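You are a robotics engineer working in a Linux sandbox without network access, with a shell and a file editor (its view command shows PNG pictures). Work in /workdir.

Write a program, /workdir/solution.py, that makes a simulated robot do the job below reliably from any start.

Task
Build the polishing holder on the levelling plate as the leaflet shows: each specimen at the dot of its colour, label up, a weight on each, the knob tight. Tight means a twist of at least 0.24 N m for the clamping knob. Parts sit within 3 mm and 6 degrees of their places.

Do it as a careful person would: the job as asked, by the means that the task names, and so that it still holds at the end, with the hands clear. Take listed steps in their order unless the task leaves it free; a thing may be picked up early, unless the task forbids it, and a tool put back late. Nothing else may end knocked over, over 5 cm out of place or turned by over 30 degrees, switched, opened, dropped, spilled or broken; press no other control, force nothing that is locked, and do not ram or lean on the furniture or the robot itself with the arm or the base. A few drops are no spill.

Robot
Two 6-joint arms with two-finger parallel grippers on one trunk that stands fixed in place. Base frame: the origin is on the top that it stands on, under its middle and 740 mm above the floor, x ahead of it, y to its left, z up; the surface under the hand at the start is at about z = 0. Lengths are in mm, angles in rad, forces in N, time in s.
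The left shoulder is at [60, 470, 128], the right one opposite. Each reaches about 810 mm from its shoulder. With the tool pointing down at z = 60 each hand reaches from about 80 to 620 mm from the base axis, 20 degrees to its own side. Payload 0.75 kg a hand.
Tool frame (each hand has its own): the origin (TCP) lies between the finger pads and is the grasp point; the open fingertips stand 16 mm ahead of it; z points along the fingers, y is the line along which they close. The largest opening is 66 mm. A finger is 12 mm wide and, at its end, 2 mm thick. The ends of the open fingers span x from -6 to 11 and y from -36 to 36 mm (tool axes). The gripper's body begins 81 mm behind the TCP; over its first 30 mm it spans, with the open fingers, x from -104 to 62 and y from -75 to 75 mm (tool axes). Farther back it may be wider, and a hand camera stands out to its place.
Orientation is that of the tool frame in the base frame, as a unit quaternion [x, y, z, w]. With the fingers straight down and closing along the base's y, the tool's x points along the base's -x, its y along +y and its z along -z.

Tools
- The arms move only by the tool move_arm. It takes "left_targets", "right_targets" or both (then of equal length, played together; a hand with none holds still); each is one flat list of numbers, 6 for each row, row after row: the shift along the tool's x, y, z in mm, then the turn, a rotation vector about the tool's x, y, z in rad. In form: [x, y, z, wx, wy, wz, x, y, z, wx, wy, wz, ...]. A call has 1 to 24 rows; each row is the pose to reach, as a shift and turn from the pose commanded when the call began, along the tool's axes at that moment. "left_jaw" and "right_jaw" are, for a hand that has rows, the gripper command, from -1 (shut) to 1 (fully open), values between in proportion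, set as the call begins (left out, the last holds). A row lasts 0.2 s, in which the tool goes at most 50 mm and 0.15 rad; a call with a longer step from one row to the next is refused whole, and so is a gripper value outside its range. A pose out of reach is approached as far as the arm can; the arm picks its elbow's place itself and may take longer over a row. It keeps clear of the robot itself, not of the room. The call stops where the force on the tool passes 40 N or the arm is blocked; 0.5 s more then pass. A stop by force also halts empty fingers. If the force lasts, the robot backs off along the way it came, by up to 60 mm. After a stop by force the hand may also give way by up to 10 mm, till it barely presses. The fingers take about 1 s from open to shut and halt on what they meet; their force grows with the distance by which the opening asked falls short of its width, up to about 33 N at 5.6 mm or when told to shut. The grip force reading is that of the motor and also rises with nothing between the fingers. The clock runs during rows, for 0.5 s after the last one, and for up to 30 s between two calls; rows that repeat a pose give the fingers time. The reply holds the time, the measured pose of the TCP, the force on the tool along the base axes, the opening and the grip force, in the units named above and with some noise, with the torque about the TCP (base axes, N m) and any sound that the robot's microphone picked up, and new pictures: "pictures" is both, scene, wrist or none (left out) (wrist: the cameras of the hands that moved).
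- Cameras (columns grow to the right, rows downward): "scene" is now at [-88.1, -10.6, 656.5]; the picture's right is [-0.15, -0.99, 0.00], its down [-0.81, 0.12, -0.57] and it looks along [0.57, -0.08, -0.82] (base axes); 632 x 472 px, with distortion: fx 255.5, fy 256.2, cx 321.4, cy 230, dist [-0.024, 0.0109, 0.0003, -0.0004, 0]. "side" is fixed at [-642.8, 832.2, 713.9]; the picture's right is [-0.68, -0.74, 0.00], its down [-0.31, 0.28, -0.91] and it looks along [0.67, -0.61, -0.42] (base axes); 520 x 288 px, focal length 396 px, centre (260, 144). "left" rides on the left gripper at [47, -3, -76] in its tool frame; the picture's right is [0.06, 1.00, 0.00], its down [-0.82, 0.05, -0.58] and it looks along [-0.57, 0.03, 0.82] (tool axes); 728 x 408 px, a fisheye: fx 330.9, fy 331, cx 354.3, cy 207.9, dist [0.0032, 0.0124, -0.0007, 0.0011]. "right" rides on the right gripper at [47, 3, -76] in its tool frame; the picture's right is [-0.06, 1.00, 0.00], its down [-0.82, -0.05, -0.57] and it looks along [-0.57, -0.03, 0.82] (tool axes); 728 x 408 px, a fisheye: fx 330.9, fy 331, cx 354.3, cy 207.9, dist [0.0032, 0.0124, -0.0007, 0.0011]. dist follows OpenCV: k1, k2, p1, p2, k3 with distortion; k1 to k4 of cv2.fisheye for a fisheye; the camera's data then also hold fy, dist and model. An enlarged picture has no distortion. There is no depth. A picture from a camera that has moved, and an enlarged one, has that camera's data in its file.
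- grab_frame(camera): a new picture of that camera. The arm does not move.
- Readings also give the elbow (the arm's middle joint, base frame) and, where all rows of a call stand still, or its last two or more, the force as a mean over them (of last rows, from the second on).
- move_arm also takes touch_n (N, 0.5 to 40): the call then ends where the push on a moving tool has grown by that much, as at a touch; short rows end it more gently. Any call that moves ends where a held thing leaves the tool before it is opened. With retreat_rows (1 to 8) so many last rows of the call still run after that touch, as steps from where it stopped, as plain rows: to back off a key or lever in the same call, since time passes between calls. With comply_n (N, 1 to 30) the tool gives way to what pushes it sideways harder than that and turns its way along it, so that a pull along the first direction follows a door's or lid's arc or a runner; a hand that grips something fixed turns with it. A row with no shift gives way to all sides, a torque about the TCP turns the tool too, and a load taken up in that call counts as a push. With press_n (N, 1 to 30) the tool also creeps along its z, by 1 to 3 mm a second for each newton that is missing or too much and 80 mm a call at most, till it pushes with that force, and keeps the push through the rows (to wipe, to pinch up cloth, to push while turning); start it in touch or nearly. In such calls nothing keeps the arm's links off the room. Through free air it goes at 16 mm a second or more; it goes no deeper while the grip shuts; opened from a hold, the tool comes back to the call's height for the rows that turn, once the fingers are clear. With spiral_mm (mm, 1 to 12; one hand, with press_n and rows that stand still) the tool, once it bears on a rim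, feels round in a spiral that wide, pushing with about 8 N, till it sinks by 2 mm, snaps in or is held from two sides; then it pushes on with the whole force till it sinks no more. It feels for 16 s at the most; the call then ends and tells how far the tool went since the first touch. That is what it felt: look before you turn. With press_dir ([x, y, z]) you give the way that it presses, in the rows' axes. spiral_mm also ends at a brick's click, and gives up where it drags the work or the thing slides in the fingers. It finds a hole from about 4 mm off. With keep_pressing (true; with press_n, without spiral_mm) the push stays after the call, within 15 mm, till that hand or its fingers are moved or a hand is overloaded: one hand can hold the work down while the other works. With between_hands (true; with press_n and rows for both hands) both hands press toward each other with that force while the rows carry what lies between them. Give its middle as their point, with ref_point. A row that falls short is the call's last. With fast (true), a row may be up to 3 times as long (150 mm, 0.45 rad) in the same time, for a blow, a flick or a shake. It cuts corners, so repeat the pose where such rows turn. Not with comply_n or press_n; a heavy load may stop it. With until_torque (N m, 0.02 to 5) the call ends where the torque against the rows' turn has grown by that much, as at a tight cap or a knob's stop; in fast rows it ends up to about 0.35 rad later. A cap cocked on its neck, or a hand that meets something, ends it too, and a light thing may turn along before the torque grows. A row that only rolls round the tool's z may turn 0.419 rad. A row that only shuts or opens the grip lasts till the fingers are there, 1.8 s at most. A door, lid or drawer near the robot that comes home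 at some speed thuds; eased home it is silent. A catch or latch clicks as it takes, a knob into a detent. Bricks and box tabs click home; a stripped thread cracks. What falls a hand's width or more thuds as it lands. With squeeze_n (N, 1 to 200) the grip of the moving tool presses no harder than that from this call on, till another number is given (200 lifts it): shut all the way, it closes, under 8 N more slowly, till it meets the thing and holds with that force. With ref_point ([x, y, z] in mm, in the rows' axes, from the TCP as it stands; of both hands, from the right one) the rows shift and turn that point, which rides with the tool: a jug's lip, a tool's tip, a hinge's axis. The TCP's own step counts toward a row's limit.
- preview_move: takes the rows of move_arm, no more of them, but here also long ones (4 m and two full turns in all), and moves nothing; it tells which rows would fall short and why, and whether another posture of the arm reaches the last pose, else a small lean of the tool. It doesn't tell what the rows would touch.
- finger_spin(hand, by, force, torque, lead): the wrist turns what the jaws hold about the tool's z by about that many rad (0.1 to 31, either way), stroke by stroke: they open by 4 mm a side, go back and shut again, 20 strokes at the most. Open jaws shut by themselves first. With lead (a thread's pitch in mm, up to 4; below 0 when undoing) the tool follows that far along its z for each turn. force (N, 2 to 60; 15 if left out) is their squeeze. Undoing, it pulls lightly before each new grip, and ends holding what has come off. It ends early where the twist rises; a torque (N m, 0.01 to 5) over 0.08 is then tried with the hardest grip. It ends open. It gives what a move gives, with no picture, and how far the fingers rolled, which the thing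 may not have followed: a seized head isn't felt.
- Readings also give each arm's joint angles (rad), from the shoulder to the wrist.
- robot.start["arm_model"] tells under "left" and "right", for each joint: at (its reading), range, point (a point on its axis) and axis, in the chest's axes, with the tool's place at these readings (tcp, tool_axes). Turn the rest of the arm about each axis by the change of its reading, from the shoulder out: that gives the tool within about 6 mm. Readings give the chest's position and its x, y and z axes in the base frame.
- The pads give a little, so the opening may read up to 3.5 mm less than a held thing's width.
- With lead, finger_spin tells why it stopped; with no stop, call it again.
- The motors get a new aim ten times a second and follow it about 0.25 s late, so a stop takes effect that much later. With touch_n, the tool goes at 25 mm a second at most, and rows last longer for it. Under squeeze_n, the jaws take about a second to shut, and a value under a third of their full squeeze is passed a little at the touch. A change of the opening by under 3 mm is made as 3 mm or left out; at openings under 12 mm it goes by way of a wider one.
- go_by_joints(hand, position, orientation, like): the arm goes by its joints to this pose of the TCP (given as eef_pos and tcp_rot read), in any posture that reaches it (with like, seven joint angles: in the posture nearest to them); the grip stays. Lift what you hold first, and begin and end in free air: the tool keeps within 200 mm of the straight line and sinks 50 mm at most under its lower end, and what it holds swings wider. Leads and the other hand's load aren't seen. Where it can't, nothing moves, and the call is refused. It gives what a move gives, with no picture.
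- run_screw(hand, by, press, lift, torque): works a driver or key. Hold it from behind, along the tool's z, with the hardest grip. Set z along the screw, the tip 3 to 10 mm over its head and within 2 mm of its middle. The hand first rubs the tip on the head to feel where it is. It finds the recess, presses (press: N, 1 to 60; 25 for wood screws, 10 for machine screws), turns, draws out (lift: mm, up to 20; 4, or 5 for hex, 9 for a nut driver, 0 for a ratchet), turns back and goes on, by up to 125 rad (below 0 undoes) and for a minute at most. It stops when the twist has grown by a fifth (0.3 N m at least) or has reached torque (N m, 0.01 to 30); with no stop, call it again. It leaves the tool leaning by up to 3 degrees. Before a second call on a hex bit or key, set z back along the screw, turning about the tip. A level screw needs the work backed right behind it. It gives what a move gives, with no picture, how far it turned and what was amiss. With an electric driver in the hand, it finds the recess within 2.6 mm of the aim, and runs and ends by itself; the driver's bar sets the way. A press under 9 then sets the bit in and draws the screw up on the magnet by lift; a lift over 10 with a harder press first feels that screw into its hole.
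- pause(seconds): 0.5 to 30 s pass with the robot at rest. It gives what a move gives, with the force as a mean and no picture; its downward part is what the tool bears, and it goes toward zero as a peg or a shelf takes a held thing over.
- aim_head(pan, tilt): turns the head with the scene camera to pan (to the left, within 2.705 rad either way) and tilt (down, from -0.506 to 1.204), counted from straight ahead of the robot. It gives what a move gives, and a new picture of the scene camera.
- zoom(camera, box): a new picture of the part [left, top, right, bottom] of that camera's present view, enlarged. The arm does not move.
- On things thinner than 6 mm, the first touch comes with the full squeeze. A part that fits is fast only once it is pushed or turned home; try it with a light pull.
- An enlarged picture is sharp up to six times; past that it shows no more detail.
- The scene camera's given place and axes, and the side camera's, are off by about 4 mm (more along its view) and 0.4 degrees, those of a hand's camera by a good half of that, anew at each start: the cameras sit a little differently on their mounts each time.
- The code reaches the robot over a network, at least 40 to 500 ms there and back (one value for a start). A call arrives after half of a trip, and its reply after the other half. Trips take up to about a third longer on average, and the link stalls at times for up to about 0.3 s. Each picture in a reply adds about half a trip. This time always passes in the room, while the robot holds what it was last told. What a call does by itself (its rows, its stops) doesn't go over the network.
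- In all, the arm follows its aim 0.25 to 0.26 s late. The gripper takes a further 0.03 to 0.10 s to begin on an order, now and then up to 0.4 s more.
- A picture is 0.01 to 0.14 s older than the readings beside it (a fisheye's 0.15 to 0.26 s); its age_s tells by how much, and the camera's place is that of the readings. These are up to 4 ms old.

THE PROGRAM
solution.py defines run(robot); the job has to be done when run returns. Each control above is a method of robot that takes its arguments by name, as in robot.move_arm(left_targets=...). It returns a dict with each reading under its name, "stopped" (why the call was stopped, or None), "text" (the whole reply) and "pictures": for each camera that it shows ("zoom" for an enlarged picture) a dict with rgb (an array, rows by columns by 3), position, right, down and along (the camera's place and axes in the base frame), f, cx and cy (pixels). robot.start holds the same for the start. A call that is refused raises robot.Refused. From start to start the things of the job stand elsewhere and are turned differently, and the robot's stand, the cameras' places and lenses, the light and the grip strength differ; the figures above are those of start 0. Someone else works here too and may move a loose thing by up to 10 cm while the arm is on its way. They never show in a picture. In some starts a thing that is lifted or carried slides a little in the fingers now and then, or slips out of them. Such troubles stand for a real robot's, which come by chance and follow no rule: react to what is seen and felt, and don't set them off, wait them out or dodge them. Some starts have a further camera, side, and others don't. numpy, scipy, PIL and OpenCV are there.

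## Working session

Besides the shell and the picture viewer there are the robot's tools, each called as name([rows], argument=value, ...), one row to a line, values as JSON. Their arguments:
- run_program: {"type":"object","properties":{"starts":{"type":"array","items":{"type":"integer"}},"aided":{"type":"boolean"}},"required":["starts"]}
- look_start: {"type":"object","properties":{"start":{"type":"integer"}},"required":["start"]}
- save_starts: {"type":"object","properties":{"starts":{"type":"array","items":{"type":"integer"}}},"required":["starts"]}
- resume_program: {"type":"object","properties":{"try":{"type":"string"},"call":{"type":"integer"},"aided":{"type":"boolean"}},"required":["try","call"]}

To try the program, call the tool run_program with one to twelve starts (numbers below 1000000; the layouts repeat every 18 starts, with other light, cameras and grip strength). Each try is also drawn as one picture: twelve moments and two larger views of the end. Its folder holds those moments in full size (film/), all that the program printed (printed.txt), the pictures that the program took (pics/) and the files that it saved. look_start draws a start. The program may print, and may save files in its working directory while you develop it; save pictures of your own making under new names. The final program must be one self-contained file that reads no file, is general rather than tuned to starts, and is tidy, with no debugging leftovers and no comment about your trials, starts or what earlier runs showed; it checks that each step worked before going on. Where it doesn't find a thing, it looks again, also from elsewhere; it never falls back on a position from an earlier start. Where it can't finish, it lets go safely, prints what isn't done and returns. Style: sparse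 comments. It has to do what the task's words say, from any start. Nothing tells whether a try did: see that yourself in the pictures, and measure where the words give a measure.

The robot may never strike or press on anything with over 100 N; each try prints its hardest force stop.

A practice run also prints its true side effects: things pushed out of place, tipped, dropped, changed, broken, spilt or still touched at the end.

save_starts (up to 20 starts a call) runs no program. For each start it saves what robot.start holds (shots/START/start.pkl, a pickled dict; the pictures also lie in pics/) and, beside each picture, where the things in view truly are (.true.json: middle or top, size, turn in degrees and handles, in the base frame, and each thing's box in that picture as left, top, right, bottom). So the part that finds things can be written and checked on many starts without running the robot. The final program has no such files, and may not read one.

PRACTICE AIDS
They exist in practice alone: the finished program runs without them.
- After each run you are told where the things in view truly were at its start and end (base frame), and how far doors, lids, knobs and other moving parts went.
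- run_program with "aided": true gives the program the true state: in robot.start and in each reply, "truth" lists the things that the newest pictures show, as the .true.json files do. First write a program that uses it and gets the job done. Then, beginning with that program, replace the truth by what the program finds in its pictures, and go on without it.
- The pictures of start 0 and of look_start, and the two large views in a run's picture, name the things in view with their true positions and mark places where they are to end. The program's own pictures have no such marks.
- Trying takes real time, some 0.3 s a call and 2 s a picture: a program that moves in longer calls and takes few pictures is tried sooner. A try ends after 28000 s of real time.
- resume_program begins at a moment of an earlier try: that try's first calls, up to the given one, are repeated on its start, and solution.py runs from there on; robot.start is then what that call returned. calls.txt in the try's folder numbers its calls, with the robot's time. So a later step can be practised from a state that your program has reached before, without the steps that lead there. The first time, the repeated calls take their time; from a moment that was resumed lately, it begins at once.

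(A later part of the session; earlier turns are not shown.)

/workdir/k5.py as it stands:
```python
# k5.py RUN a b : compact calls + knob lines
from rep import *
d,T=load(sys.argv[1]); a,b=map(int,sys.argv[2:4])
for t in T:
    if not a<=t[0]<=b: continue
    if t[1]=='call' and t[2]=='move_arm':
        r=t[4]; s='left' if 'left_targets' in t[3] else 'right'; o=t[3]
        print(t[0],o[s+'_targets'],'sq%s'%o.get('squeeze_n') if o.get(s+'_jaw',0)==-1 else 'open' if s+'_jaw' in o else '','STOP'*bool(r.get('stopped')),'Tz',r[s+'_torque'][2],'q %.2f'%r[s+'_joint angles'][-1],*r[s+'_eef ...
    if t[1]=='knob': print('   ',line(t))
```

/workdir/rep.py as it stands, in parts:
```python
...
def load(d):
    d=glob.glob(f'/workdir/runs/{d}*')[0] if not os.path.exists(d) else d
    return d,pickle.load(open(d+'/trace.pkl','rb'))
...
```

View /workdir/runs/036_start216/film.png

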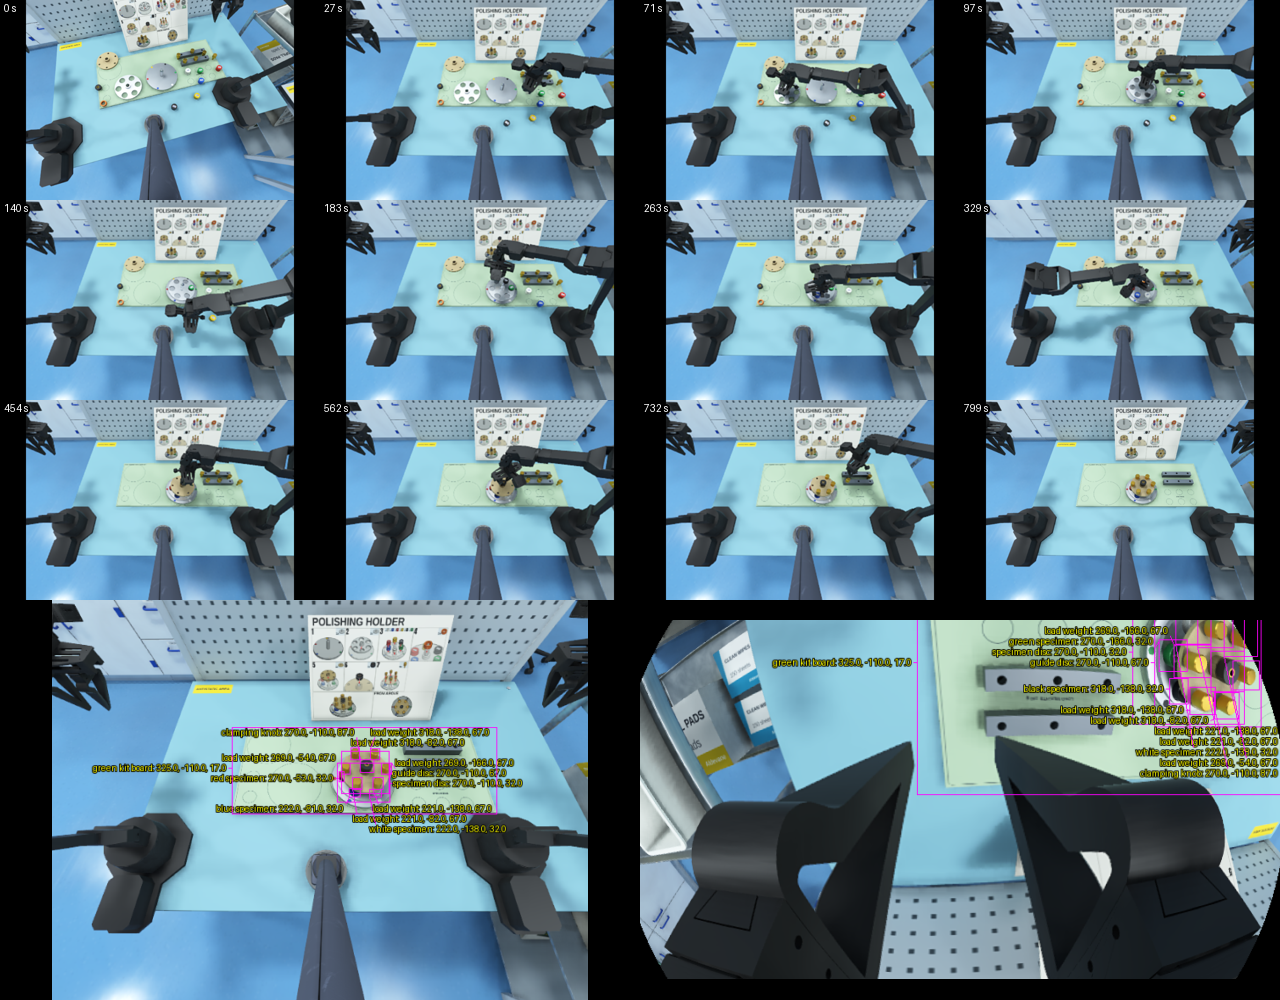

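```bash
cd /workdir; export OMP_NUM_THREADS=1; cat rep.py; for r in 225 226 228 231 222; do echo == $r; python3 rep.py 036_start$r trouble | cut -c1-260 | grep -v '^ ' | head -5; done
```

```text
# rep.py RUN [kinds...] : compact log of a try
from dev import *
def load(d):
    d=glob.glob(f'/workdir/runs/{d}*')[0] if not os.path.exists(d) else d
    return d,pickle.load(open(d+'/trace.pkl','rb'))
def zooms(d,T):
    files=sorted(glob.glob(d+'/pics/*_zoom.png'),key=lambda f:int(os.path.basename(f).split('_')[0]))
    calls=[t[0] for t in T if t[1]=='call' and t[2]=='zoom']
    return dict(zip(calls[::-1],files[::-1]))
def f6(e): return f'{np.round(e[:3],1)}{np.round(np.degrees(e[3:]),1)}'.replace('  ',' ')
def line(t):
    n,k,*a=t
    if k=='plan': return f'PLAN {a[0]} {a[1]} lean {a[2]} cost {a[3]:.1f}/{a[4]:.1f} final {a[5][2]}'
    if k=='take': return f'take {np.round(local_to(a[1],a[2][:3,3]),1)}'
    if k=='sight': return f'sight {f6(a[0])} s{a[1]:.2f}'+(f' hold {np.round(a[2][:3,3],1)} ax {np.round(a[2][:3,2],3)}' if a[2] is not None else '')
    if k=='lined': return f'lined {np.round(a[0],1)} {np.degrees(a[1]):.1f}'
    if k=='lower': return f'lower {a[0]:.0f} {np.round(a[1],1)}'
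    if k=='check': return f'CHECK {a[0]} {np.round(a[1],1)} s{a[2]:.2f}'
    if k=='trouble': return 'TROUBLE '+a[0]
    if k=='knob': return f'knob {np.round(a[0],1)} s{a[1]:.2f} tw {a[2]:.2f}'
    if k=='twist': return f'twist {a[0]:.2f} idle {a[1]:.2f} at {a[2]:.2f}'
    if k=='travel': return f'travel {a[0]} room {a[1]:.0f} h{a[2]}'
    if k=='follow': return f'follow {f6(difference(a[2],a[1]))}'
    if k=='fit': return f'fit {a[0]} #{a[1]} {a[3]} {a[4][:3,3].round(1)} t{np.degrees(tilt(a[4])):.1f} s{a[5]:.2f}'
    if k=='survey': return 'survey '+' '.join(f'{m[:3]}{None if p is None else np.r_[p[:2,3],np.degrees(tilt(p))].round().astype(int).tolist()}' for m,p in a[0])
    if k=='call': return f"call {a[0]} {a[1]} {a[2].get('stopped') or ''}"
    return f'{k} {a}'
if __name__=='__main__':
    d,T=load(sys.argv[1]); args=sys.argv[2:]; rng=[int(a) for a in args if a.isdigit()]+[0,99999][sum(a.isdigit() for a in args):]
    kinds=[a for a in args if not a.isdigit()] or 'plan take sight lined lower check trouble knob twist plate'.split()
    for t in T:
        if rng[0]<=t[0]<=rng[1] and (t[1] in kinds or 'all' in kinds or t[1]=='fit' and '@'+t[2] in kinds): print(t[0],line(t))
== 225
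68 TROUBLE Failed('the fingers missed the green specimen')
== 226
358 TROUBLE Failed('no way to take the load weight')
== 228
334 TROUBLE Failed('the fingers are held up by something')
== 231
345 TROUBLE Failed('the right arm stopped: out of reach')
== 222
451 TROUBLE Failed('the right arm stopped: stopped in row 6 (right hand): the held thing left the tool; the commanded pose is now the measured one')
494 TROUBLE Failed('the right arm stopped: stopped in row 4 (right hand): the held thing left the tool; the commanded pose is now the measured one')
```

```bash
cd /workdir; cat src/f_plan.py
```

```text
# ---------------------------------------------------------------- planning

DOWN = np.diag([-1.0, 1.0, -1.0])
LEANS = sorted({sign * lean for lean in (0, 12, 24, 36, 44, 52, 70, 90, 110, 128, 136, 144, 156, 168, 180)
                for sign in (-1, 1)} - {-180})
LOOSE, SNUG, APPROACH = 10.0, 6.0, 65.0
REGRASP_COST = 5.0


class Grip:
    """The tool's pose on a part, the part's width between the fingers, and a cost for awkwardness."""

    def __init__(self, pose, width, cost):
        self.pose, self.width, self.cost = pose, width, cost


def side_grip(kind, lean=0, spin=0.0, shy=0.0):
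    """Across the part's axis, leaning from it by so many degrees, and shy of the full depth."""
    pad = np.array([0.0 if kind is CLAMPING_KNOB else 3.0, 0.0, 10.0 + shy])
    pinch = frame(about_z(spin) @ about_y(np.radians(lean)), UP * kind.pinch[abs(lean) > 90])
    return Grip(pinch @ frame(DOWN, -DOWN @ pad), kind.width, shy)


def end_grip(kind, side):
    rotation = np.array([[0.0, 0, 1], [side, 0, 0], [0, side, 0]])
    return Grip(frame(rotation, -rotation @ (3, 0, 11)), np.ptp(kind.shape.solids[:, 3:]), 2.0)


def usual_grips(kind):
    if kind.wide:
        return [side_grip(kind, lean, spin) for lean in LEANS if abs(lean) <= 36 for spin in SIXTHS[:3] / 3]
    return [side_grip(kind, lean) for lean in LEANS]


def awkward_grips(kind):
    """For a small part that lies close to something."""
    ends = [end_grip(kind, side) for side in (-1, 1) if kind.shape in (SPECIMEN, WEIGHT)]
    return ends + [side_grip(kind, lean, shy=2.5) for lean in LEANS if not kind.wide]


def backed(tool, distance):
    return shifted(tool, -distance * tool[:3, 2])


class Planner:
    """Chooses the hand and the grip for a part, and a stop on the way where one grip won't do.

    A way is a hand with a grip. A table gives, for each way that works at a pose of the part,
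    its cost and the pose of the part, turned about its axis as suits that way best.
    """

    def __init__(self, bench, part, hands, grips, spare_grips=()):
        self.bench, self.part, self.kind = bench, part, part.kind
        self.hands, self.grips, self.spare_grips = hands, grips, spare_grips
        self.goal = self.stops = None

    def table(self, poses, purpose):
        obstacles = self.bench.obstacles(self.part)
        poses = [spun(pose, spin) for pose in poses for spin in self.kind.spins]
        table = {}
        for way in product(self.hands, self.grips):
            hand, grip = way
            options = [(grip.cost + self.strain(hand, pose @ grip.pose, purpose), pose) for pose in poses]
            for cost, pose in sorted(options, key=lambda option: option[0]):
                least = table.get(way, (np.inf,))[0]
                if cost >= least:
                    break
                cost += self.crowding(grip.width + SNUG, pose @ grip.pose, obstacles)
                if cost < least:
                    table[way] = cost, pose
        return table

    def strain(self, hand, tool, purpose):
        """What it costs the arm to work with this pose of the tool."""
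        if tool[2, 2] > -0.5 or abs(tool[2, 1]) > 0.6:
            return np.inf
        q = hand.joints(tool)
        above = [shifted(tool, UP * (self.kind.hover if purpose == "build" else 45))]
        above += [backed(tool, APPROACH)] * (purpose != "build")
        room = hand.chain.room(q)
        room = min(room, min(hand.chain.room(hand.joints(pose)) for pose in above) + 0.1) if room > 0 else 0
        if room < 0.1:
            return np.inf
        cost = (5 * max(0.5 - room, 0)) ** 2 + 0.04 * (q[3] ** 2 + q[5] ** 2)
        cost += 4 * (1 + tool[2, 2]) + 4 * tool[2, 1] ** 2
        if purpose == "take":
            cost += 0.03 * norm(q - hand.read) ** 2
            cost += 2 * sum(norm(difference(tool, tried)[3:]) < 0.4 for tried in self.part.tried)
        if purpose == "build" and not self.kind.wide:
            cost += (max(local_to(tool, self.bench.top()[1][:3, 3])[0] + 10, 0) / 40) ** 2
        return cost

    @staticmethod
    def crowding(opening, tool, obstacles):
        """What it costs to come so near to other things; nearness to what is below counts less."""
        gripper = gripper_at(opening)
        poses = tool, shifted(tool, UP * 8), backed(tool, 30)
        points = np.vstack([apply(pose, gripper.points) for pose in poses])
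        plain, *others = (gaps(points, obstacles).reshape(3, -1) - gripper.margins).min(1)
        if min(plain, *others) < -3:
            return np.inf
        return (max(3 - plain, 0) / 1.5) ** 2 + (max(11 - min(others), 0) / 6) ** 2

    def choose(self):
        """The best way, the part's poses before and after the move, and whether that seats it."""
        self.goal = self.goal or self.table(self.bench.seats(self.kind), "build")
        taking = self.table([self.part.pose], "take")
        routes = {way: (cost, pose, True) for way, (cost, pose) in self.goal.items()}

        def cheapest(table):
            return min(((table[way][0] + routes[way][0], way) for way in table if way in routes),
                       key=lambda pair: pair[0], default=(np.inf, None))

        if taking and cheapest(taking)[0] > REGRASP_COST + 1:
            self.stops = self.stops or [self.table([pose], "stop") for pose in self.free_places()]
            for stop in self.stops * 2:
                rest = cheapest(stop)[0] + REGRASP_COST
                for way, (cost, pose) in stop.items():
                    if cost + rest < routes.get(way, (np.inf,))[0]:
                        routes[way] = cost + rest, pose, False
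        cost, way = cheapest(taking)
        if self.spare_grips and (way is None or taking[way][0] > 6):
            self.grips, self.spare_grips = self.grips + self.spare_grips, ()
            self.goal = self.stops = None
            return self.choose()
        if way is None:
            raise Failed(f"no way to take the {self.kind.name}")
        trace("plan", self.kind.name, way[0].side, f"{180 - np.degrees(tilt(way[1].pose)):.0f}/{way[1].cost}", cost, taking[way][0], routes[way])
        return way, taking[way][1], *routes[way][1:]

    def free_places(self, upright=False):
        """Poses in which the part can rest in the open, upright or lying."""
        bench, shape = self.bench, self.kind.shape
        mat, place = bench.mat
        spots = np.mgrid[110:470:20, -330:331:20, 8:9].reshape(3, -1).T.astype(float)
        edge = abs(abs(local_to(place, spots))[:, :2] - mat.half[:2]).min(1)
        room = gaps(spots, bench.ROBOT + bench.racks + bench.leaflet + bench.things(self.part))
        room = (room - shape.size) * (edge > shape.size + 8)
        stretch = np.max([norm(spots - hand.chain.shoulder, axis=1) for hand in self.hands], 0)
        merit = np.minimum(room, 50) - 0.25 * np.maximum(stretch - 540, 0)
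        chosen = []
        for k in np.argsort(-merit):
            if room[k] > 15 and all(norm(spots[k] - other) > 85 for other in chosen):
                chosen.append(spots[k])
        rotations = stances((0, 1)) * (upright or self.kind is not LOAD_WEIGHT)
        if not self.kind.wide and (upright or self.kind is LOAD_WEIGHT or tilt(self.part.pose) > 0.8):
            rotations += stances((90, 8))
        poses = [frame(rotation, spot) for spot in chosen[:6] for rotation in rotations]
        return [shifted(pose, -UP * bench.gap_under(shape, pose)) for pose in poses]
```

```bash
cd /workdir; export OMP_NUM_THREADS=1; echo 225; python3 rep.py 036_start225 60 70 all | cut -c1-200; echo 214;  python3 rep.py 033_start214 trouble | cut -c1-200; echo; echo 226; python3 rep.py 036_start226 335 395 plan trouble survey take sight | cut -c1-330
```

```text
225
60 call move_arm {'left_targets': 12} 
60 follow [-0.4 -0.2 -3.9][ 0.3 0.3 -0.1]
60 drag ['left', array([ 1.14,  0.67,  1.15,  0.06,  1.3 , -0.02]), array([ 1.14,  0.62,  0.95,  0.06,  1.54, -0.02]), array([ 1.14,  0.59,  0.94,  0.06,  1.55, -0.03]), array([ 1.14,  0.62,  0.95,  0
       [-0.34,  0.94, -0.  ,  0.09],
       [-0.  , -0.  , -1.  , 17.22],
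       [ 0.  ,  0.  ,  0.  ,  1.  ]]), True, array([[ 1.14,  0.62,  0.98,  0.06,  1.52, -0.02],
       [ 1.14,  0.62,  0.96,  0.06,  1.54, -0.02],
       [ 1.14,  0.62,  0.95,  0.06,  1.54, -0.02]]), 11]
60 travel left room 4 h0
61 call move_arm {'left_targets': 19} 
61 follow [-0.3 -0.6 -0.8][ 0.1 0.3 -0.1]
61 drag ['left', array([ 1.14,  0.62,  0.95,  0.06,  1.54, -0.03]), array([-0.02, -0.38,  1.71,  0.05,  1.79,  0.04]), array([-0.03, -0.39,  1.71,  0.05,  1.79,  0.04]), array([-0.02, -0.38,  1.71,  0
       [-0.34,  0.94, -0.  ,  0.09],
       [-0.  , -0.  , -1.  , 17.22],
       [ 0.  ,  0.  ,  0.  ,  1.  ]]), True, array([[ 0.05, -0.31,  1.66,  0.05,  1.77,  0.03],
       [-0.  , -0.36,  1.69,  0.05,  1.78,  0.03],
       [-0.02, -0.38,  1.71,  0.05,  1.79,  0.04]]), 18]
62 call zoom {'camera': 'scene', 'box': [270, 154, 380, 256]} 
62 fit sits #62 DISC [263.2  -8.6  31.1] t0.2 s0.87
62 CHECK specimen disc [ 0.5 -0.2 -0.9  0.2 -1.1  0.2] s0.87
62 state ['step']
62 PLAN green specimen right lean 0/0.0 cost 0.1/0.1 final True
62 travel right room 16 h0
63 call move_arm {'right_targets': 12, 'right_jaw': 0.2727272727272727} 
63 follow [ 0.1 0.5 -1.8][-0. -0.1 0.1]
63 drag ['right', array([-0.02, -0.35,  1.68,  0.02,  1.81,  0.07]), array([ 0.87, -0.07,  2.08,  0.01,  1.15,  0.05]), array([ 0.87, -0.07,  2.08,  0.01,  1.14,  0.05]), array([ 0.87, -0.06,  2.09,  
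       [ 0.85, -0.07,  2.07,  0.01,  1.16,  0.05],
       [ 0.87, -0.07,  2.08,  0.01,  1.15,  0.05]]), 11]
64 call zoom {'camera': 'right', 'box': [150, 0, 558, 408]} 
64 fit identify #64 SPECIMEN [ 252.7 -237.2   15.2] t178.7 s0.67
64 fit identify #64 SPECIMEN [ 251.7 -237.6   19.8] t179.2 s0.71
64 fit identify #64 SPECIMEN [ 252.  -238.6   27.6] t157.8 s0.57
64 fit find #64 SPECIMEN [ 195.8 -283.7   19.8] t0.2 s0.54
64 fit find #64 SPECIMEN [ 267.2 -174.7   18.4] t0.9 s0.81
64 fit find #64 WEIGHT [ 308.8 -240.    39.6] t0.3 s0.00
64 fit find #64 WEIGHT [ 314.7 -166.6   30.8] t0.3 s0.61
64 PLAN green specimen right lean 0/0.0 cost 0.0/0.0 final True
65 call move_arm {'right_targets': 5} 
65 follow [-0. -0.5 0.9][-0. -0.1 -0.3]
65 drag ['right', array([ 0.87, -0.06,  2.09,  0.01,  1.14,  0.05]), array([ 0.85, -0.01,  2.17,  0.02,  0.98,  0.12]), array([ 0.85, -0.02,  2.18,  0.03,  0.97,  0.12]), array([ 0.85, -0.01,  2.18,  
       [ 0.85, -0.02,  2.17,  0.02,  1.  ,  0.11],
       [ 0.85, -0.01,  2.17,  0.02,  0.98,  0.12]]), 4]
66 call zoom {'camera': 'right', 'box': [150, 0, 558, 408]} 
66 fit take #66 SPECIMEN [ 248.1 -241.9   12.8] t0.8 s0.41
67 call move_arm {'right_targets': 8} 
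67 follow [-0.6 -0.5 -0.2][ 0.  0.1 -0.1]
67 drag ['right', array([ 0.85, -0.01,  2.18,  0.02,  0.98,  0.12]), array([0.85, 0.04, 2.24, 0.02, 0.86, 0.13]), array([0.86, 0.04, 2.24, 0.02, 0.86, 0.13]), array([0.85, 0.04, 2.24, 0.02, 0.86, 0.13
       [0.85, 0.04, 2.24, 0.02, 0.87, 0.13],
       [0.85, 0.04, 2.24, 0.02, 0.86, 0.13]]), 7]
67 take [ 0.8  0.1 -0.8]
68 call move_arm {'right_targets': 1, 'squeeze_n': 200, 'right_jaw': -1.0} 
68 TROUBLE Failed('the fingers missed the green specimen')
68 state ['recover']
69 call move_arm {'right_targets': 1, 'squeeze_n': 200, 'right_jaw': 0.2727272727272727} 
70 call move_arm {'right_targets': 10} 
70 follow [-0.3 -0.3 -0.4][-0.1 0. -0. ]
70 drag ['right', array([0.85, 0.04, 2.24, 0.02, 0.86, 0.12]), array([ 0.85, -0.1 ,  2.13,  0.02,  1.11,  0.12]), array([ 0.86, -0.12,  2.11,  0.02,  1.11,  0.12]), array([ 0.85, -0.1 ,  2.13,  0.02, 
       [ 0.  ,  1.  ,  0.  , -0.15],
       [-0.  ,  0.  , -1.  , 18.3 ],
       [ 0.  ,  0.  ,  0.  ,  1.  ]]), True, array([[ 0.85, -0.09,  2.14,  0.02,  1.08,  0.12],
       [ 0.85, -0.09,  2.13,  0.02,  1.11,  0.12],
       [ 0.85, -0.1 ,  2.13,  0.02,  1.11,  0.12]]), 9]
70 travel right room 20 h0
214
67 TROUBLE Failed('the fingers missed the green specimen')

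226
340 sight [0.1 0.1 0. ][-0. 0. 0.] s0.72 hold [ 2.   0.  19.1] ax [-0.05  0.01 -1.  ]
357 sight [-0.4 -0.7 0. ][-0.3 0.  0.2] s0.69 hold [ 2.   0.  19.1] ax [-0.05  0.01 -1.  ]
358 TROUBLE Failed('no way to take the load weight')
370 survey loa[411, -209, 1] loa[425, -401, 1] loa[383, -336, 1] loa[323, -336, 1] loa[297, -389, 1] loa[283, -288, 89]
370 PLAN load weight right lean 0/0.0 cost 0.0/0.0 final True
372 PLAN load weight right lean 0/0.0 cost 0.0/0.0 final True
375 take [-0.4  0.1 -1.2]
379 sight [-0.4 0.3 -1.1][-0.  0.1 0. ] s0.51 hold [ 2.9 -0.1 22.5] ax [ 0. -0. -1.]
381 sight [0.4 0.4 0.3][-0.4 -0.1 0.3] s0.49 hold [ 3.  -0.  22.6] ax [-0. -0. -1.]
389 sight [-0.3 0. -0. ][ 0.2 -0. -0.1] s0.48 hold [ 3.  -0.  22.6] ax [-0. -0. -1.]
389 PLAN load weight right lean 0/0.0 cost 0.0/0.0 final True
391 PLAN load weight right lean 0/0.0 cost 0.0/0.0 final True
394 take [-0.3 -0.1 -0.3]
```

```bash
cd /workdir; export OMP_NUM_THREADS=1; echo 228; python3 rep.py 036_start228 320 365 plan trouble take follow @take @identify| cut -c1-200; echo 231;  python3 rep.py 036_start231 335 375 plan trouble take travel follow | cut -c1-200; python3 k5.py 036_start231 300 335 | cut -c1-200
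```

```text
228
326 follow [ 1.  0.6 10. ][ 1.1 -0.4 1.9]
326 PLAN load weight right lean 90/0.0 cost 12.7/5.1 final False
328 follow [-0.2 0.4 0.4][-0.4 0.  0.1]
329 fit identify #329 WEIGHT [ 511.  -167.2   10.3] t90.9 s0.36
329 fit identify #329 WEIGHT [ 511.  -166.8    9.4] t91.0 s0.35
329 fit identify #329 WEIGHT [ 499.3 -173.3   23.7] t156.2 s0.27
329 fit identify #329 WEIGHT [ 510.9 -169.    15.9] t90.9 s0.32
329 fit identify #329 WEIGHT [ 511.  -166.6    8.9] t91.0 s0.34
329 fit identify #329 WEIGHT [ 499.2 -173.8   25.6] t156.8 s0.27
329 PLAN load weight right lean 110/0.0 cost 14.0/6.1 final False
330 follow [-2.1 2.  0.3][ 0.1 -0.2 0.3]
331 fit take #331 WEIGHT [ 502.  -159.7    3.5] t89.6 s0.50
332 follow [-1.5 4.1 12.5][ 0.2 -0.4 0.5]
333 follow [-1.7 4.6 13.4][ 0.3 -0.5 1. ]
334 follow [-1.7 4.6 13.4][ 0.3 -0.5 1. ]
334 TROUBLE Failed('the fingers are held up by something')
335 follow [ 2.1 -0.5 -0.2][0.3 0. 0. ]
336 follow [-0.6 -1.7 -0.1][ 0.1 0.1 -0.6]
340 fit identify #340 WEIGHT [ 290.8 -357.    28.7] t0.6 s0.61
340 fit identify #340 WEIGHT [ 291.3 -357.5   27.9] t0.8 s0.61
340 fit identify #340 WEIGHT [ 293.7 -359.6   28. ] t111.9 s0.47
340 fit identify #340 WEIGHT [ 324.6 -171.    29.3] t0.2 s0.53
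340 fit identify #340 WEIGHT [ 324.7 -171.1   29.3] t0.5 s0.53
340 fit identify #340 WEIGHT [ 331.7 -175.    30.7] t22.3 s0.43
340 fit identify #340 WEIGHT [ 324.8 -241.3   28.9] t0.2 s0.60
340 fit identify #340 WEIGHT [ 324.8 -241.4   28.8] t0.3 s0.59
340 fit identify #340 WEIGHT [ 333.9 -246.4   31.3] t23.0 s0.53
341 fit identify #341 WEIGHT [ 324.2 -240.1   33.1] t0.1 s0.66
341 fit identify #341 WEIGHT [ 324.3 -240.2   33.1] t0.1 s0.66
341 fit identify #341 WEIGHT [ 323.3 -234.8   30.2] t24.2 s0.39
341 fit identify #341 WEIGHT [ 323.1 -170.2   32.1] t0.0 s0.00
341 fit identify #341 WEIGHT [ 323.1 -170.2   32.1] t0.0 s0.00
341 fit identify #341 WEIGHT [ 323.6 -165.8   30. ] t24.9 s0.46
343 fit identify #343 WEIGHT [ 291.1 -357.1   28.4] t0.5 s0.64
343 fit identify #343 WEIGHT [ 291.8 -357.7   27.3] t0.6 s0.65
343 fit identify #343 WEIGHT [ 295.5 -361.    28.4] t18.1 s0.46
343 fit identify #343 WEIGHT [ 325.  -170.8   29.1] t0.0 s0.55
343 fit identify #343 WEIGHT [ 325.1 -170.9   28.9] t0.1 s0.55
343 fit identify #343 WEIGHT [ 331.7 -175.1   30.4] t21.6 s0.40
343 fit identify #343 WEIGHT [ 324.8 -240.9   29.4] t0.1 s0.61
343 fit identify #343 WEIGHT [ 324.8 -241.    29.3] t0.3 s0.61
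343 fit identify #343 WEIGHT [ 331.9 -245.7   31.3] t23.1 s0.40
343 fit identify #343 WEIGHT [ 385.7 -311.2   28.6] t0.3 s0.64
343 fit identify #343 WEIGHT [ 385.9 -311.4   28.1] t0.5 s0.64
343 fit identify #343 WEIGHT [ 396.8 -318.1   32.4] t153.4 s0.31
343 fit identify #343 WEIGHT [ 385.5 -241.    28.7] t0.3 s0.63
343 fit identify #343 WEIGHT [ 385.7 -241.1   28.4] t0.4 s0.63
343 fit identify #343 WEIGHT [ 391.2 -242.7   28.6] t17.0 s0.43
343 fit identify #343 WEIGHT [ 499.2 -159.6   13.8] t90.6 s0.44
343 fit identify #343 WEIGHT [ 499.4 -159.8   13.6] t91.0 s0.45
343 fit identify #343 WEIGHT [ 497.6 -159.    14.3] t52.0 s0.41
344 fit identify #344 WEIGHT [ 399.4 -247.5   32. ] t179.9 s0.56
344 fit identify #344 WEIGHT [ 399.4 -247.5   32. ] t179.8 s0.56
344 fit identify #344 WEIGHT [ 391.9 -247.8   34.8] t25.6 s0.48
344 fit identify #344 WEIGHT [ 325.  -170.8   29.1] t0.1 s0.55
344 fit identify #344 WEIGHT [ 325.2 -170.9   28.9] t0.1 s0.55
344 fit identify #344 WEIGHT [ 330.7 -175.    29.1] t19.6 s0.39
344 fit identify #344 WEIGHT [ 501.3 -160.7   10.9] t90.0 s0.42
344 fit identify #344 WEIGHT [ 501.5 -160.7   10.7] t90.3 s0.42
344 fit identify #344 WEIGHT [ 494.2 -170.5   24.1] t156.0 s0.41
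344 fit identify #344 WEIGHT [ 311.6 -234.    28.4] t0.2 s0.12
344 fit identify #344 WEIGHT [ 311.5 -233.9   28.6] t0.3 s0.12
344 fit identify #344 WEIGHT [ 320.8 -241.9   31. ] t26.4 s0.44
345 fit identify #345 WEIGHT [666.6 584.2  13.5] t89.6 s0.56
345 fit identify #345 WEIGHT [665.4 583.2  14.4] t89.6 s0.54
345 fit identify #345 WEIGHT [666.8 593.1  28.7] t155.3 s0.46
345 fit identify #345 WEIGHT [666.8 565.1  13.4] t89.6 s0.50
345 fit identify #345 WEIGHT [666.1 566.4  13.8] t89.6 s0.51
345 fit identify #345 WEIGHT [653.5 572.   24.5] t123.2 s0.52
345 fit identify #345 WEIGHT [666.9 544.4  13.4] t89.6 s0.50
345 fit identify #345 WEIGHT [666.2 545.7  13.7] t89.6 s0.51
345 fit identify #345 WEIGHT [653.5 555.   24.5] t123.1 s0.52
345 fit identify #345 WEIGHT [666.8 524.   13.4] t89.6 s0.51
345 fit identify #345 WEIGHT [666.3 526.2  13.9] t89.6 s0.50
345 fit identify #345 WEIGHT [653.5 537.2  24.6] t123.3 s0.53
345 fit identify #345 WEIGHT [666.9 506.7  13.4] t89.6 s0.51
345 fit identify #345 WEIGHT [666.4 508.8  13.8] t89.6 s0.51
345 fit identify #345 WEIGHT [653.4 518.8  24.7] t123.4 s0.53
345 fit identify #345 WEIGHT [666.9 485.3  13.4] t89.6 s0.51
345 fit identify #345 WEIGHT [666.4 486.3  13.6] t89.6 s0.51
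345 fit identify #345 WEIGHT [653.3 499.3  24.8] t123.4 s0.53
345 fit identify #345 WEIGHT [667.5 466.   13.2] t89.7 s0.65
345 fit identify #345 WEIGHT [667.2 466.2  13.1] t89.7 s0.64
345 fit identify #345 WEIGHT [653.1 477.4  24.9] t123.6 s0.68
345 PLAN load weight right lean 0/0.0 cost 0.0/0.0 final True
346 follow [ 0.4 0.5 -1.5][-0.3 0.1 -0. ]
347 fit identify #347 WEIGHT [ 291.6 -356.3   31.1] t0.9 s0.93
347 PLAN load weight right lean 0/0.0 cost 0.0/0.0 final True
348 follow [ 0.5 0.2 -1.3][-0.2 0.3 0.1]
349 fit take #349 WEIGHT [ 291.8 -356.    31.8] t1.3 s0.87
350 follow [ 0.5 -0.4 -0.9][-0.1 0.3 -0. ]
350 take [-0.3 -0.6 -0.1]
352 follow [ 0.3 -0.2 0.6][ 0.1 -0.2 -0.3]
353 follow [0. 0.1 0.2][ 0.1 0.1 -0. ]
355 follow [ 0.7 -0.7 -0.6][-0.3 0.3 -0.2]
357 follow [-0.2 0.1 -0.4][ 0.1 0. -0.1]
358 follow [-0.4 0.5 0.3][-0.1 0.1 0.1]
359 follow [ 0.2 0.3 -0. ][-0.2 -0.1 0.2]
360 follow [0.1 0.7 0.6][ 0.1 -0.2 0.2]
361 follow [0. 0.8 1.7][ 0. -0.1 0.1]
363 follow [ 1. -0.3 0.5][ 0.2 -0.  0.1]
364 PLAN load weight right lean 0/0.0 cost 0.0/0.0 final True
365 follow [ 0.5 -0.9 -0.6][-0.2 -0.1 -0.2]
231
345 TROUBLE Failed('the right arm stopped: out of reach')
346 follow [ 0.6 0.3 10. ][ 1.2 -0.6 -0.1]
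347 travel right room 39 h0
348 follow [-1.3 1.1 2.3][-0. -0.5 -0.1]
356 travel right room 4 h0
357 follow [0.6 0.2 0.3][-0.1 0.2 -0.1]
360 follow [ 0.9 0.2 -1. ][ 0.1 -0.1 0. ]
362 follow [ 0.1 -0.2 0.8][-0.1 -0.1 0.1]
371 follow [0.1 0.6 9.4][ 0.9 -0.4 2.7]
371 PLAN load weight right lean 128/0.0 cost 10.3/1.8 final False
372 travel right room 7 h160
373 follow [ 1.2 -2.1 1. ][-0.2 -0.2 -0.2]
374 PLAN load weight right lean 136/2.5 cost 21.2/9.8 final False
375 follow [-0.2 -0.1 -0.7][-0. -0.2 0.2]
300 1   Tz 0.02 q -2.59 271.6 -11.2 104.6 w 44.4 g 0.0
301 1 sq4  Tz -0.03 q -2.59 271.3 -11.0 104.8 w 32.7 g 4.6
302 24   Tz 0.08 q 1.17 271.4 -10.7 104.7 w 32.1 g 2.7
303 10   Tz 0.07 q 2.59 271.5 -10.5 104.4 w 32.1 g 2.7
304 1 open  Tz 0.0 q 2.59 271.4 -10.6 104.4 w 44.1 g 0.0
305 14   Tz 0.02 q -2.58 272.4 -11.0 105.0 w 44.1 g 0.0
    knob [ 0.7 -0.   4.5] s0.77 tw 0.02
307 1   Tz -0.01 q -2.58 272.4 -11.0 105.1 w 44.1 g 0.2
308 1 sq4  Tz 0.01 q -2.58 271.5 -11.0 105.3 w 32.7 g 5.6
309 24   Tz 0.05 q 1.18 271.8 -10.8 105.3 w 32.1 g 2.9
310 10   Tz 0.07 q 2.59 271.7 -10.9 105.3 w 32.1 g 2.9
311 1 open  Tz -0.01 q 2.59 271.6 -11.2 105.3 w 44.1 g 0.0
312 14   Tz 0.0 q -2.58 272.1 -11.5 105.4 w 44.1 g 0.0
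    knob [0.7 0.  3.6] s0.76 tw -0.00
314 3   Tz 0.05 q -2.58 271.7 -11.6 101.8 w 44.1 g 0.1
315 1   Tz 0.01 q -2.58 271.6 -11.5 101.7 w 44.1 g 0.0
316 1 sq4  Tz 0.0 q -2.58 271.2 -11.2 101.9 w 33.0 g 6.0
317 24   Tz 0.05 q 1.18 270.9 -10.9 102.2 w 32.1 g 3.3
318 10   Tz 0.05 q 2.59 271.6 -10.5 102.2 w 32.1 g 3.6
319 1 open  Tz 0.04 q 2.60 272.1 -10.7 102.6 w 44.1 g 0.1
320 14   Tz -0.02 q -2.60 271.6 -11.2 102.7 w 44.1 g 0.1
    knob [0.7 0.1 2.5] s0.74 tw -0.02
322 1   Tz 0.03 q -2.60 271.5 -11.6 103.2 w 44.1 g 0.1
323 1 sq200  Tz -0.02 q -2.60 271.2 -11.3 103.3 w 32.1 g 32.9
324 24   Tz 0.05 q -0.21 271.6 -10.5 103.0 w 31.5 g 33.3
325 24   Tz 0.06 q 2.19 271.9 -10.9 102.6 w 31.5 g 33.4
326 5   Tz 0.04 q 2.59 271.8 -11.0 102.6 w 31.5 g 33.1
327 1 open  Tz 0.06 q 2.60 272.0 -11.0 102.7 w 44.4 g 0.0
328 15   Tz 0.01 q -2.59 272.0 -11.3 104.2 w 44.4 g 0.2
    knob [0.7 0.  1.5] s0.73 tw 0.01
330 3   Tz 0.02 q -2.59 271.1 -11.6 101.0 w 44.4 g 0.0
331 1   Tz 0.03 q -2.59 270.8 -12.0 100.8 w 44.4 g 0.1
332 1 sq200  Tz 0.0 q -2.59 270.5 -11.6 101.0 w 32.7 g 33.5
333 24   Tz 0.03 q -0.20 271.8 -9.5 100.6 w 32.4 g 32.6
334 24  STOP Tz -0.23 q 0.92 273.3 -10.7 100.2 w 32.1 g 32.4
335 2   Tz 0.15 q 0.92 273.3 -10.7 100.2 w 32.1 g 32.9
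```

```bash
cd /workdir; export OMP_NUM_THREADS=1; python3 k5.py 036_start231 333 370 | cut -c1-200; python3 rep.py 036_start231 333 370 twist knob trouble; python3 - <<'E'
from rep import *
d,T=load('036_start231')
for t in T:
    if t[1]=='call' and 343<=t[0]<=346: print(t[0],t[2],t[3],t[4].get('text')[:600])
    if t[1]=='trouble': print(t[3][-900:])
E
```

```text
333 24   Tz 0.03 q -0.20 271.8 -9.5 100.6 w 32.4 g 32.6
334 24  STOP Tz -0.23 q 0.92 273.3 -10.7 100.2 w 32.1 g 32.4
335 2   Tz 0.15 q 0.92 273.3 -10.7 100.2 w 32.1 g 32.9
336 2   Tz 0.19 q 0.95 272.8 -10.7 100.2 w 31.5 g 32.8
337 2   Tz 0.24 q 0.98 273.0 -10.7 100.2 w 31.5 g 32.7
338 2   Tz 0.27 q 1.02 273.2 -10.8 100.2 w 31.5 g 32.4
339 2   Tz 0.29 q 1.05 273.2 -10.8 100.3 w 31.5 g 32.7
340 2   Tz 0.36 q 1.08 273.3 -10.9 100.2 w 31.5 g 33.1
341 2   Tz 0.4 q 1.11 273.2 -10.9 100.3 w 31.5 g 32.7
342 2   Tz 0.43 q 1.12 273.2 -10.9 100.3 w 31.5 g 33.3
343 2   Tz 0.45 q 1.14 273.3 -11.0 100.2 w 31.2 g 32.9
344 2   Tz 0.48 q 1.16 273.3 -11.0 100.2 w 31.2 g 33.3
345 1 open  Tz -0.02 q 1.16 272.9 -11.1 100.7 w 44.4 g 0.1
346 10   Tz -0.02 q 1.16 273.3 -11.2 180.6 w 44.4 g 0.1
348 17   Tz -0.04 q 0.01 297.7 -461.8 297.6 w 44.4 g 0.0
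357 18 open  Tz 0.0 q 1.11 271.8 -11.0 141.1 w 44.4 g 0.1
358 11   Tz -0.04 q -2.59 272.1 -9.9 140.8 w 44.4 g 0.1
360 5   Tz 0.01 q -2.59 272.1 -11.2 121.7 w 44.4 g 0.1
    knob [0.7 0.1 1.3] s0.73 tw 0.01
362 5   Tz 0.07 q -2.59 271.4 -11.2 101.2 w 44.4 g 0.2
363 1   Tz -0.01 q -2.59 271.3 -11.3 101.0 w 44.4 g 0.1
364 1 sq200  Tz -0.01 q -2.59 271.1 -11.0 101.1 w 31.2 g 33.1
365 24  STOP Tz -0.44 q -2.54 271.0 -11.0 101.1 w 31.5 g 33.1
366 2   Tz -0.05 q -2.54 271.0 -11.0 101.1 w 31.2 g 32.4
367 2   Tz 0.18 q -2.54 271.0 -11.0 101.1 w 31.2 g 32.7
368 2   Tz 0.55 q -2.53 271.0 -11.0 101.1 w 31.2 g 33.2
369 1 open  Tz -0.02 q -2.48 271.4 -10.3 100.8 w 44.4 g 0.1
    knob [ 0.7 -0.1  0.9] s0.72 tw -0.02
335 twist 0.15 idle 0.07 at 0.92
336 twist 0.19 idle 0.07 at 0.95
337 twist 0.24 idle 0.07 at 0.98
338 twist 0.27 idle 0.07 at 1.02
339 twist 0.29 idle 0.07 at 1.05
340 twist 0.36 idle 0.07 at 1.08
341 twist 0.40 idle 0.07 at 1.11
342 twist 0.43 idle 0.07 at 1.12
343 twist 0.45 idle 0.07 at 1.14
344 twist 0.48 idle 0.07 at 1.16
345 TROUBLE Failed('the right arm stopped: out of reach')
361 knob [0.7 0.1 1.3] s0.73 tw 0.01
366 twist -0.05 idle 0.07 at -2.54
367 twist 0.18 idle 0.07 at -2.54
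368 twist 0.55 idle 0.07 at -2.53
370 knob [ 0.7 -0.1  0.9] s0.72 tw -0.02
343 move_arm {'right_targets': 2} clock: 661.5
left_eef_pos: [297.4, 479.5, 299.3]
left_tcp_rot: [0.01, 1.0, 0.018, 0.007]
left_wrist_force: [0.4, 0.5, -0.4]
left_torque: [0.0, 0.02, 0.03]
left_width: 39.6
left_grip_force: 0.1
left_joint angles: [-0.01, -0.384, 0.0, 1.717, -0.037, 1.792, -0.04]
left_elbow: [3.0, 468.9, 428.9]
right_eef_pos: [273.3, -11.0, 100.2]
right_tcp_rot: [0.003, 1.0, -0.003, 0.0]
right_wrist_force: [2.8, 6.5, 5.3]
right_torque: [-0.17, 0.12, 0.45]
right_width: 31.2
right_grip_force: 32.9
right_joint angles: [1.136, 0.565, 0.0, 1.169, -0.002, 1.41, 1.143]
right_elbow: [148.8, -279.0, 349.1]
right joints a
344 move_arm {'right_targets': 2} clock: 662.7
left_eef_pos: [297.4, 479.5, 299.3]
left_tcp_rot: [0.01, 1.0, 0.018, 0.007]
left_wrist_force: [0.2, 0.9, 0.2]
left_torque: [-0.01, 0.01, 0.01]
left_width: 39.6
left_grip_force: 0.0
left_joint angles: [-0.01, -0.384, 0.0, 1.717, -0.037, 1.792, -0.04]
left_elbow: [3.0, 468.9, 428.9]
right_eef_pos: [273.3, -11.0, 100.2]
right_tcp_rot: [0.011, 1.0, -0.003, 0.001]
right_wrist_force: [3.9, 6.3, 5.8]
right_torque: [-0.22, 0.13, 0.48]
right_width: 31.2
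right_grip_force: 33.3
right_joint angles: [1.136, 0.565, 0.0, 1.171, -0.002, 1.41, 1.157]
right_elbow: [148.8, -279.0, 349.1]
right joint
345 move_arm {'right_targets': 1, 'squeeze_n': 200, 'right_jaw': 0.33333333333333326} clock: 664.8
left_eef_pos: [297.4, 479.5, 299.3]
left_tcp_rot: [0.01, 1.0, 0.018, 0.007]
left_wrist_force: [-0.3, 0.5, -1.0]
left_mean force: [0.2, 0.12, 0.23]
left_torque: [0.0, 0.0, -0.01]
left_width: 39.6
left_grip_force: 0.1
left_joint angles: [-0.01, -0.384, 0.0, 1.717, -0.037, 1.792, -0.04]
left_elbow: [3.0, 468.9, 428.9]
right_eef_pos: [272.9, -11.1, 100.7]
right_tcp_rot: [0.011, 1.0, -0.003, 0.0]
right_wrist_force: [-1.7, -3.7, -1.0]
right_mean force: [-1.23, -3.2, -1.08]
right_torque: [0.17, -0.05, -0.02]
right_width: 44.4
right_grip_force: 0.1
right_joint angles: [1.136, 0.565, 0.0, 
~~~~~~~~^^
  File "solution.py", line 1973, in method
    return plain(self)
  File "solution.py", line 1883, in step
    hand.tighten()
    ~~~~~~~~~~~~^^
  File "solution.py", line 1640, in tighten
    self.set_opening(opening)
    ~~~~~~~~~~~~~~~~^^^^^^^^^
  File "solution.py", line 1322, in set_opening
    self.send([self.command], squeeze_n=squeeze, **self.jaw(opening))
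    ~~~~~~~~~^^^^^^^^^^^^^^^^^^^^^^^^^^^^^^^^^^^^^^^^^^^^^^^^^^^^^^^^
  File "solution.py", line 709, in send
    self.play([inv(self.command) @ pose for pose in poses[first:first + 24]], **options)
    ~~~~~~~~~^^^^^^^^^^^^^^^^^^^^^^^^^^^^^^^^^^^^^^^^^^^^^^^^^^^^^^^^^^^^^^^^^^^^^^^^^^^
  File "solution.py", line 1312, in play
    done = super().play(rows, **options)
  File "solution.py", line 675, in play
    raise Failed(f"the {self.side} arm stopped: {stop}")
<run_path>.Failed: the right arm stopped: out of reach

346 move_arm {'right_targets': 10} clock: 667.6
left_eef_pos: [297.4, 479.5, 299.3]
left_tcp_rot: [0.01, 1.0, 0.018, 0.007]
left_wrist_force: [0.0, -0.2, -1.1]
left_torque: [-0.03, 0.01, 0.02]
left_width: 39.6
left_grip_force: 0.1
left_joint angles: [-0.01, -0.384, 0.0, 1.717, -0.037, 1.792, -0.04]
left_elbow: [3.0, 468.9, 428.9]
right_eef_pos: [273.3, -11.2, 180.6]
right_tcp_rot: [0.012, 1.0, 0.008, 0.005]
right_wrist_force: [-4.2, -11.2, -4.4]
right_torque: [0.19, -0.02, -0.02]
right_width: 44.4
right_grip_force: 0.1
right_joint angles: [1.136, 0.532, 0.0, 0.96, -0.002, 1.632, 1.159]
right_elbow: [145.9, -285.1, 356.1]
right 
```

```bash
cd /workdir; export OMP_NUM_THREADS=1; cat ov.py; python3 ov.py 036_start225 2 500 64 66; python3 rep.py 033_start214 60 68 plan take @take @identify @find trouble | cut -c1-200
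```

```text
# ov.py RUN cols size n1 n2 ... : pictures with the fits drawn in
from rep import *
d,T=load(sys.argv[1]); ims=[]
for n in map(int,sys.argv[4:]):
    c=loadpic(zooms(d,T)[n]); im=c['rgb'].copy()
    for t in T:
        if t[1]=='fit' and t[3]==n and (t[7]>.2 or t[2]!='identify'):
            v=View(c,t[4]); shape=globals()[t[5]] if isinstance(t[5],str) else Gripper(t[5])
            for u in v.contour(shape,t[6],[(globals()[s],p) for s,p in t[8]])[1]: cv2.circle(im,(int(u[0]*16),int(u[1]*16)),24,(255,0,255),-1,cv2.LINE_AA,4)
            u=v.project(t[6][:3,3]); cv2.putText(im,f'{t[7]:.2f}',(int(u[0]),int(u[1])),0,.7,(255,40,40),2)
    cv2.putText(im,str(n),(4,24),0,.9,(255,255,0),2); ims.append(im)
sheet(ims,'v/a.png',int(sys.argv[2]),int(sys.argv[3]))
60 PLAN green specimen right lean 0/0.0 cost 0.1/0.1 final True
62 fit identify #62 SPECIMEN [ 259.5 -244.9   16.3] t178.6 s0.63
62 fit identify #62 SPECIMEN [ 259.9 -244.    12.5] t177.5 s0.80
62 fit identify #62 SPECIMEN [ 257.6 -245.1   28.5] t155.4 s0.63
62 fit find #62 SPECIMEN [ 167.9 -188.1   20.3] t0.4 s0.81
62 fit find #62 SPECIMEN [ 258.6 -315.3   22.2] t0.4 s0.88
62 fit find #62 SPECIMEN [ 202.5 -282.2   24.4] t0.1 s0.86
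62 fit find #62 SPECIMEN [ 260.2 -154.3   26.1] t0.6 s0.00
62 fit find #62 WEIGHT [ 323.5 -244.1   31.1] t0.4 s0.61
62 fit find #62 WEIGHT [ 322.7 -173.1   32.3] t0.8 s0.62
62 PLAN green specimen right lean 0/0.0 cost 0.0/0.0 final True
64 fit take #64 SPECIMEN [ 254.2 -248.7   15.2] t0.4 s0.40
66 take [-0.6  0.3 -0.6]
67 TROUBLE Failed('the fingers missed the green specimen')
```

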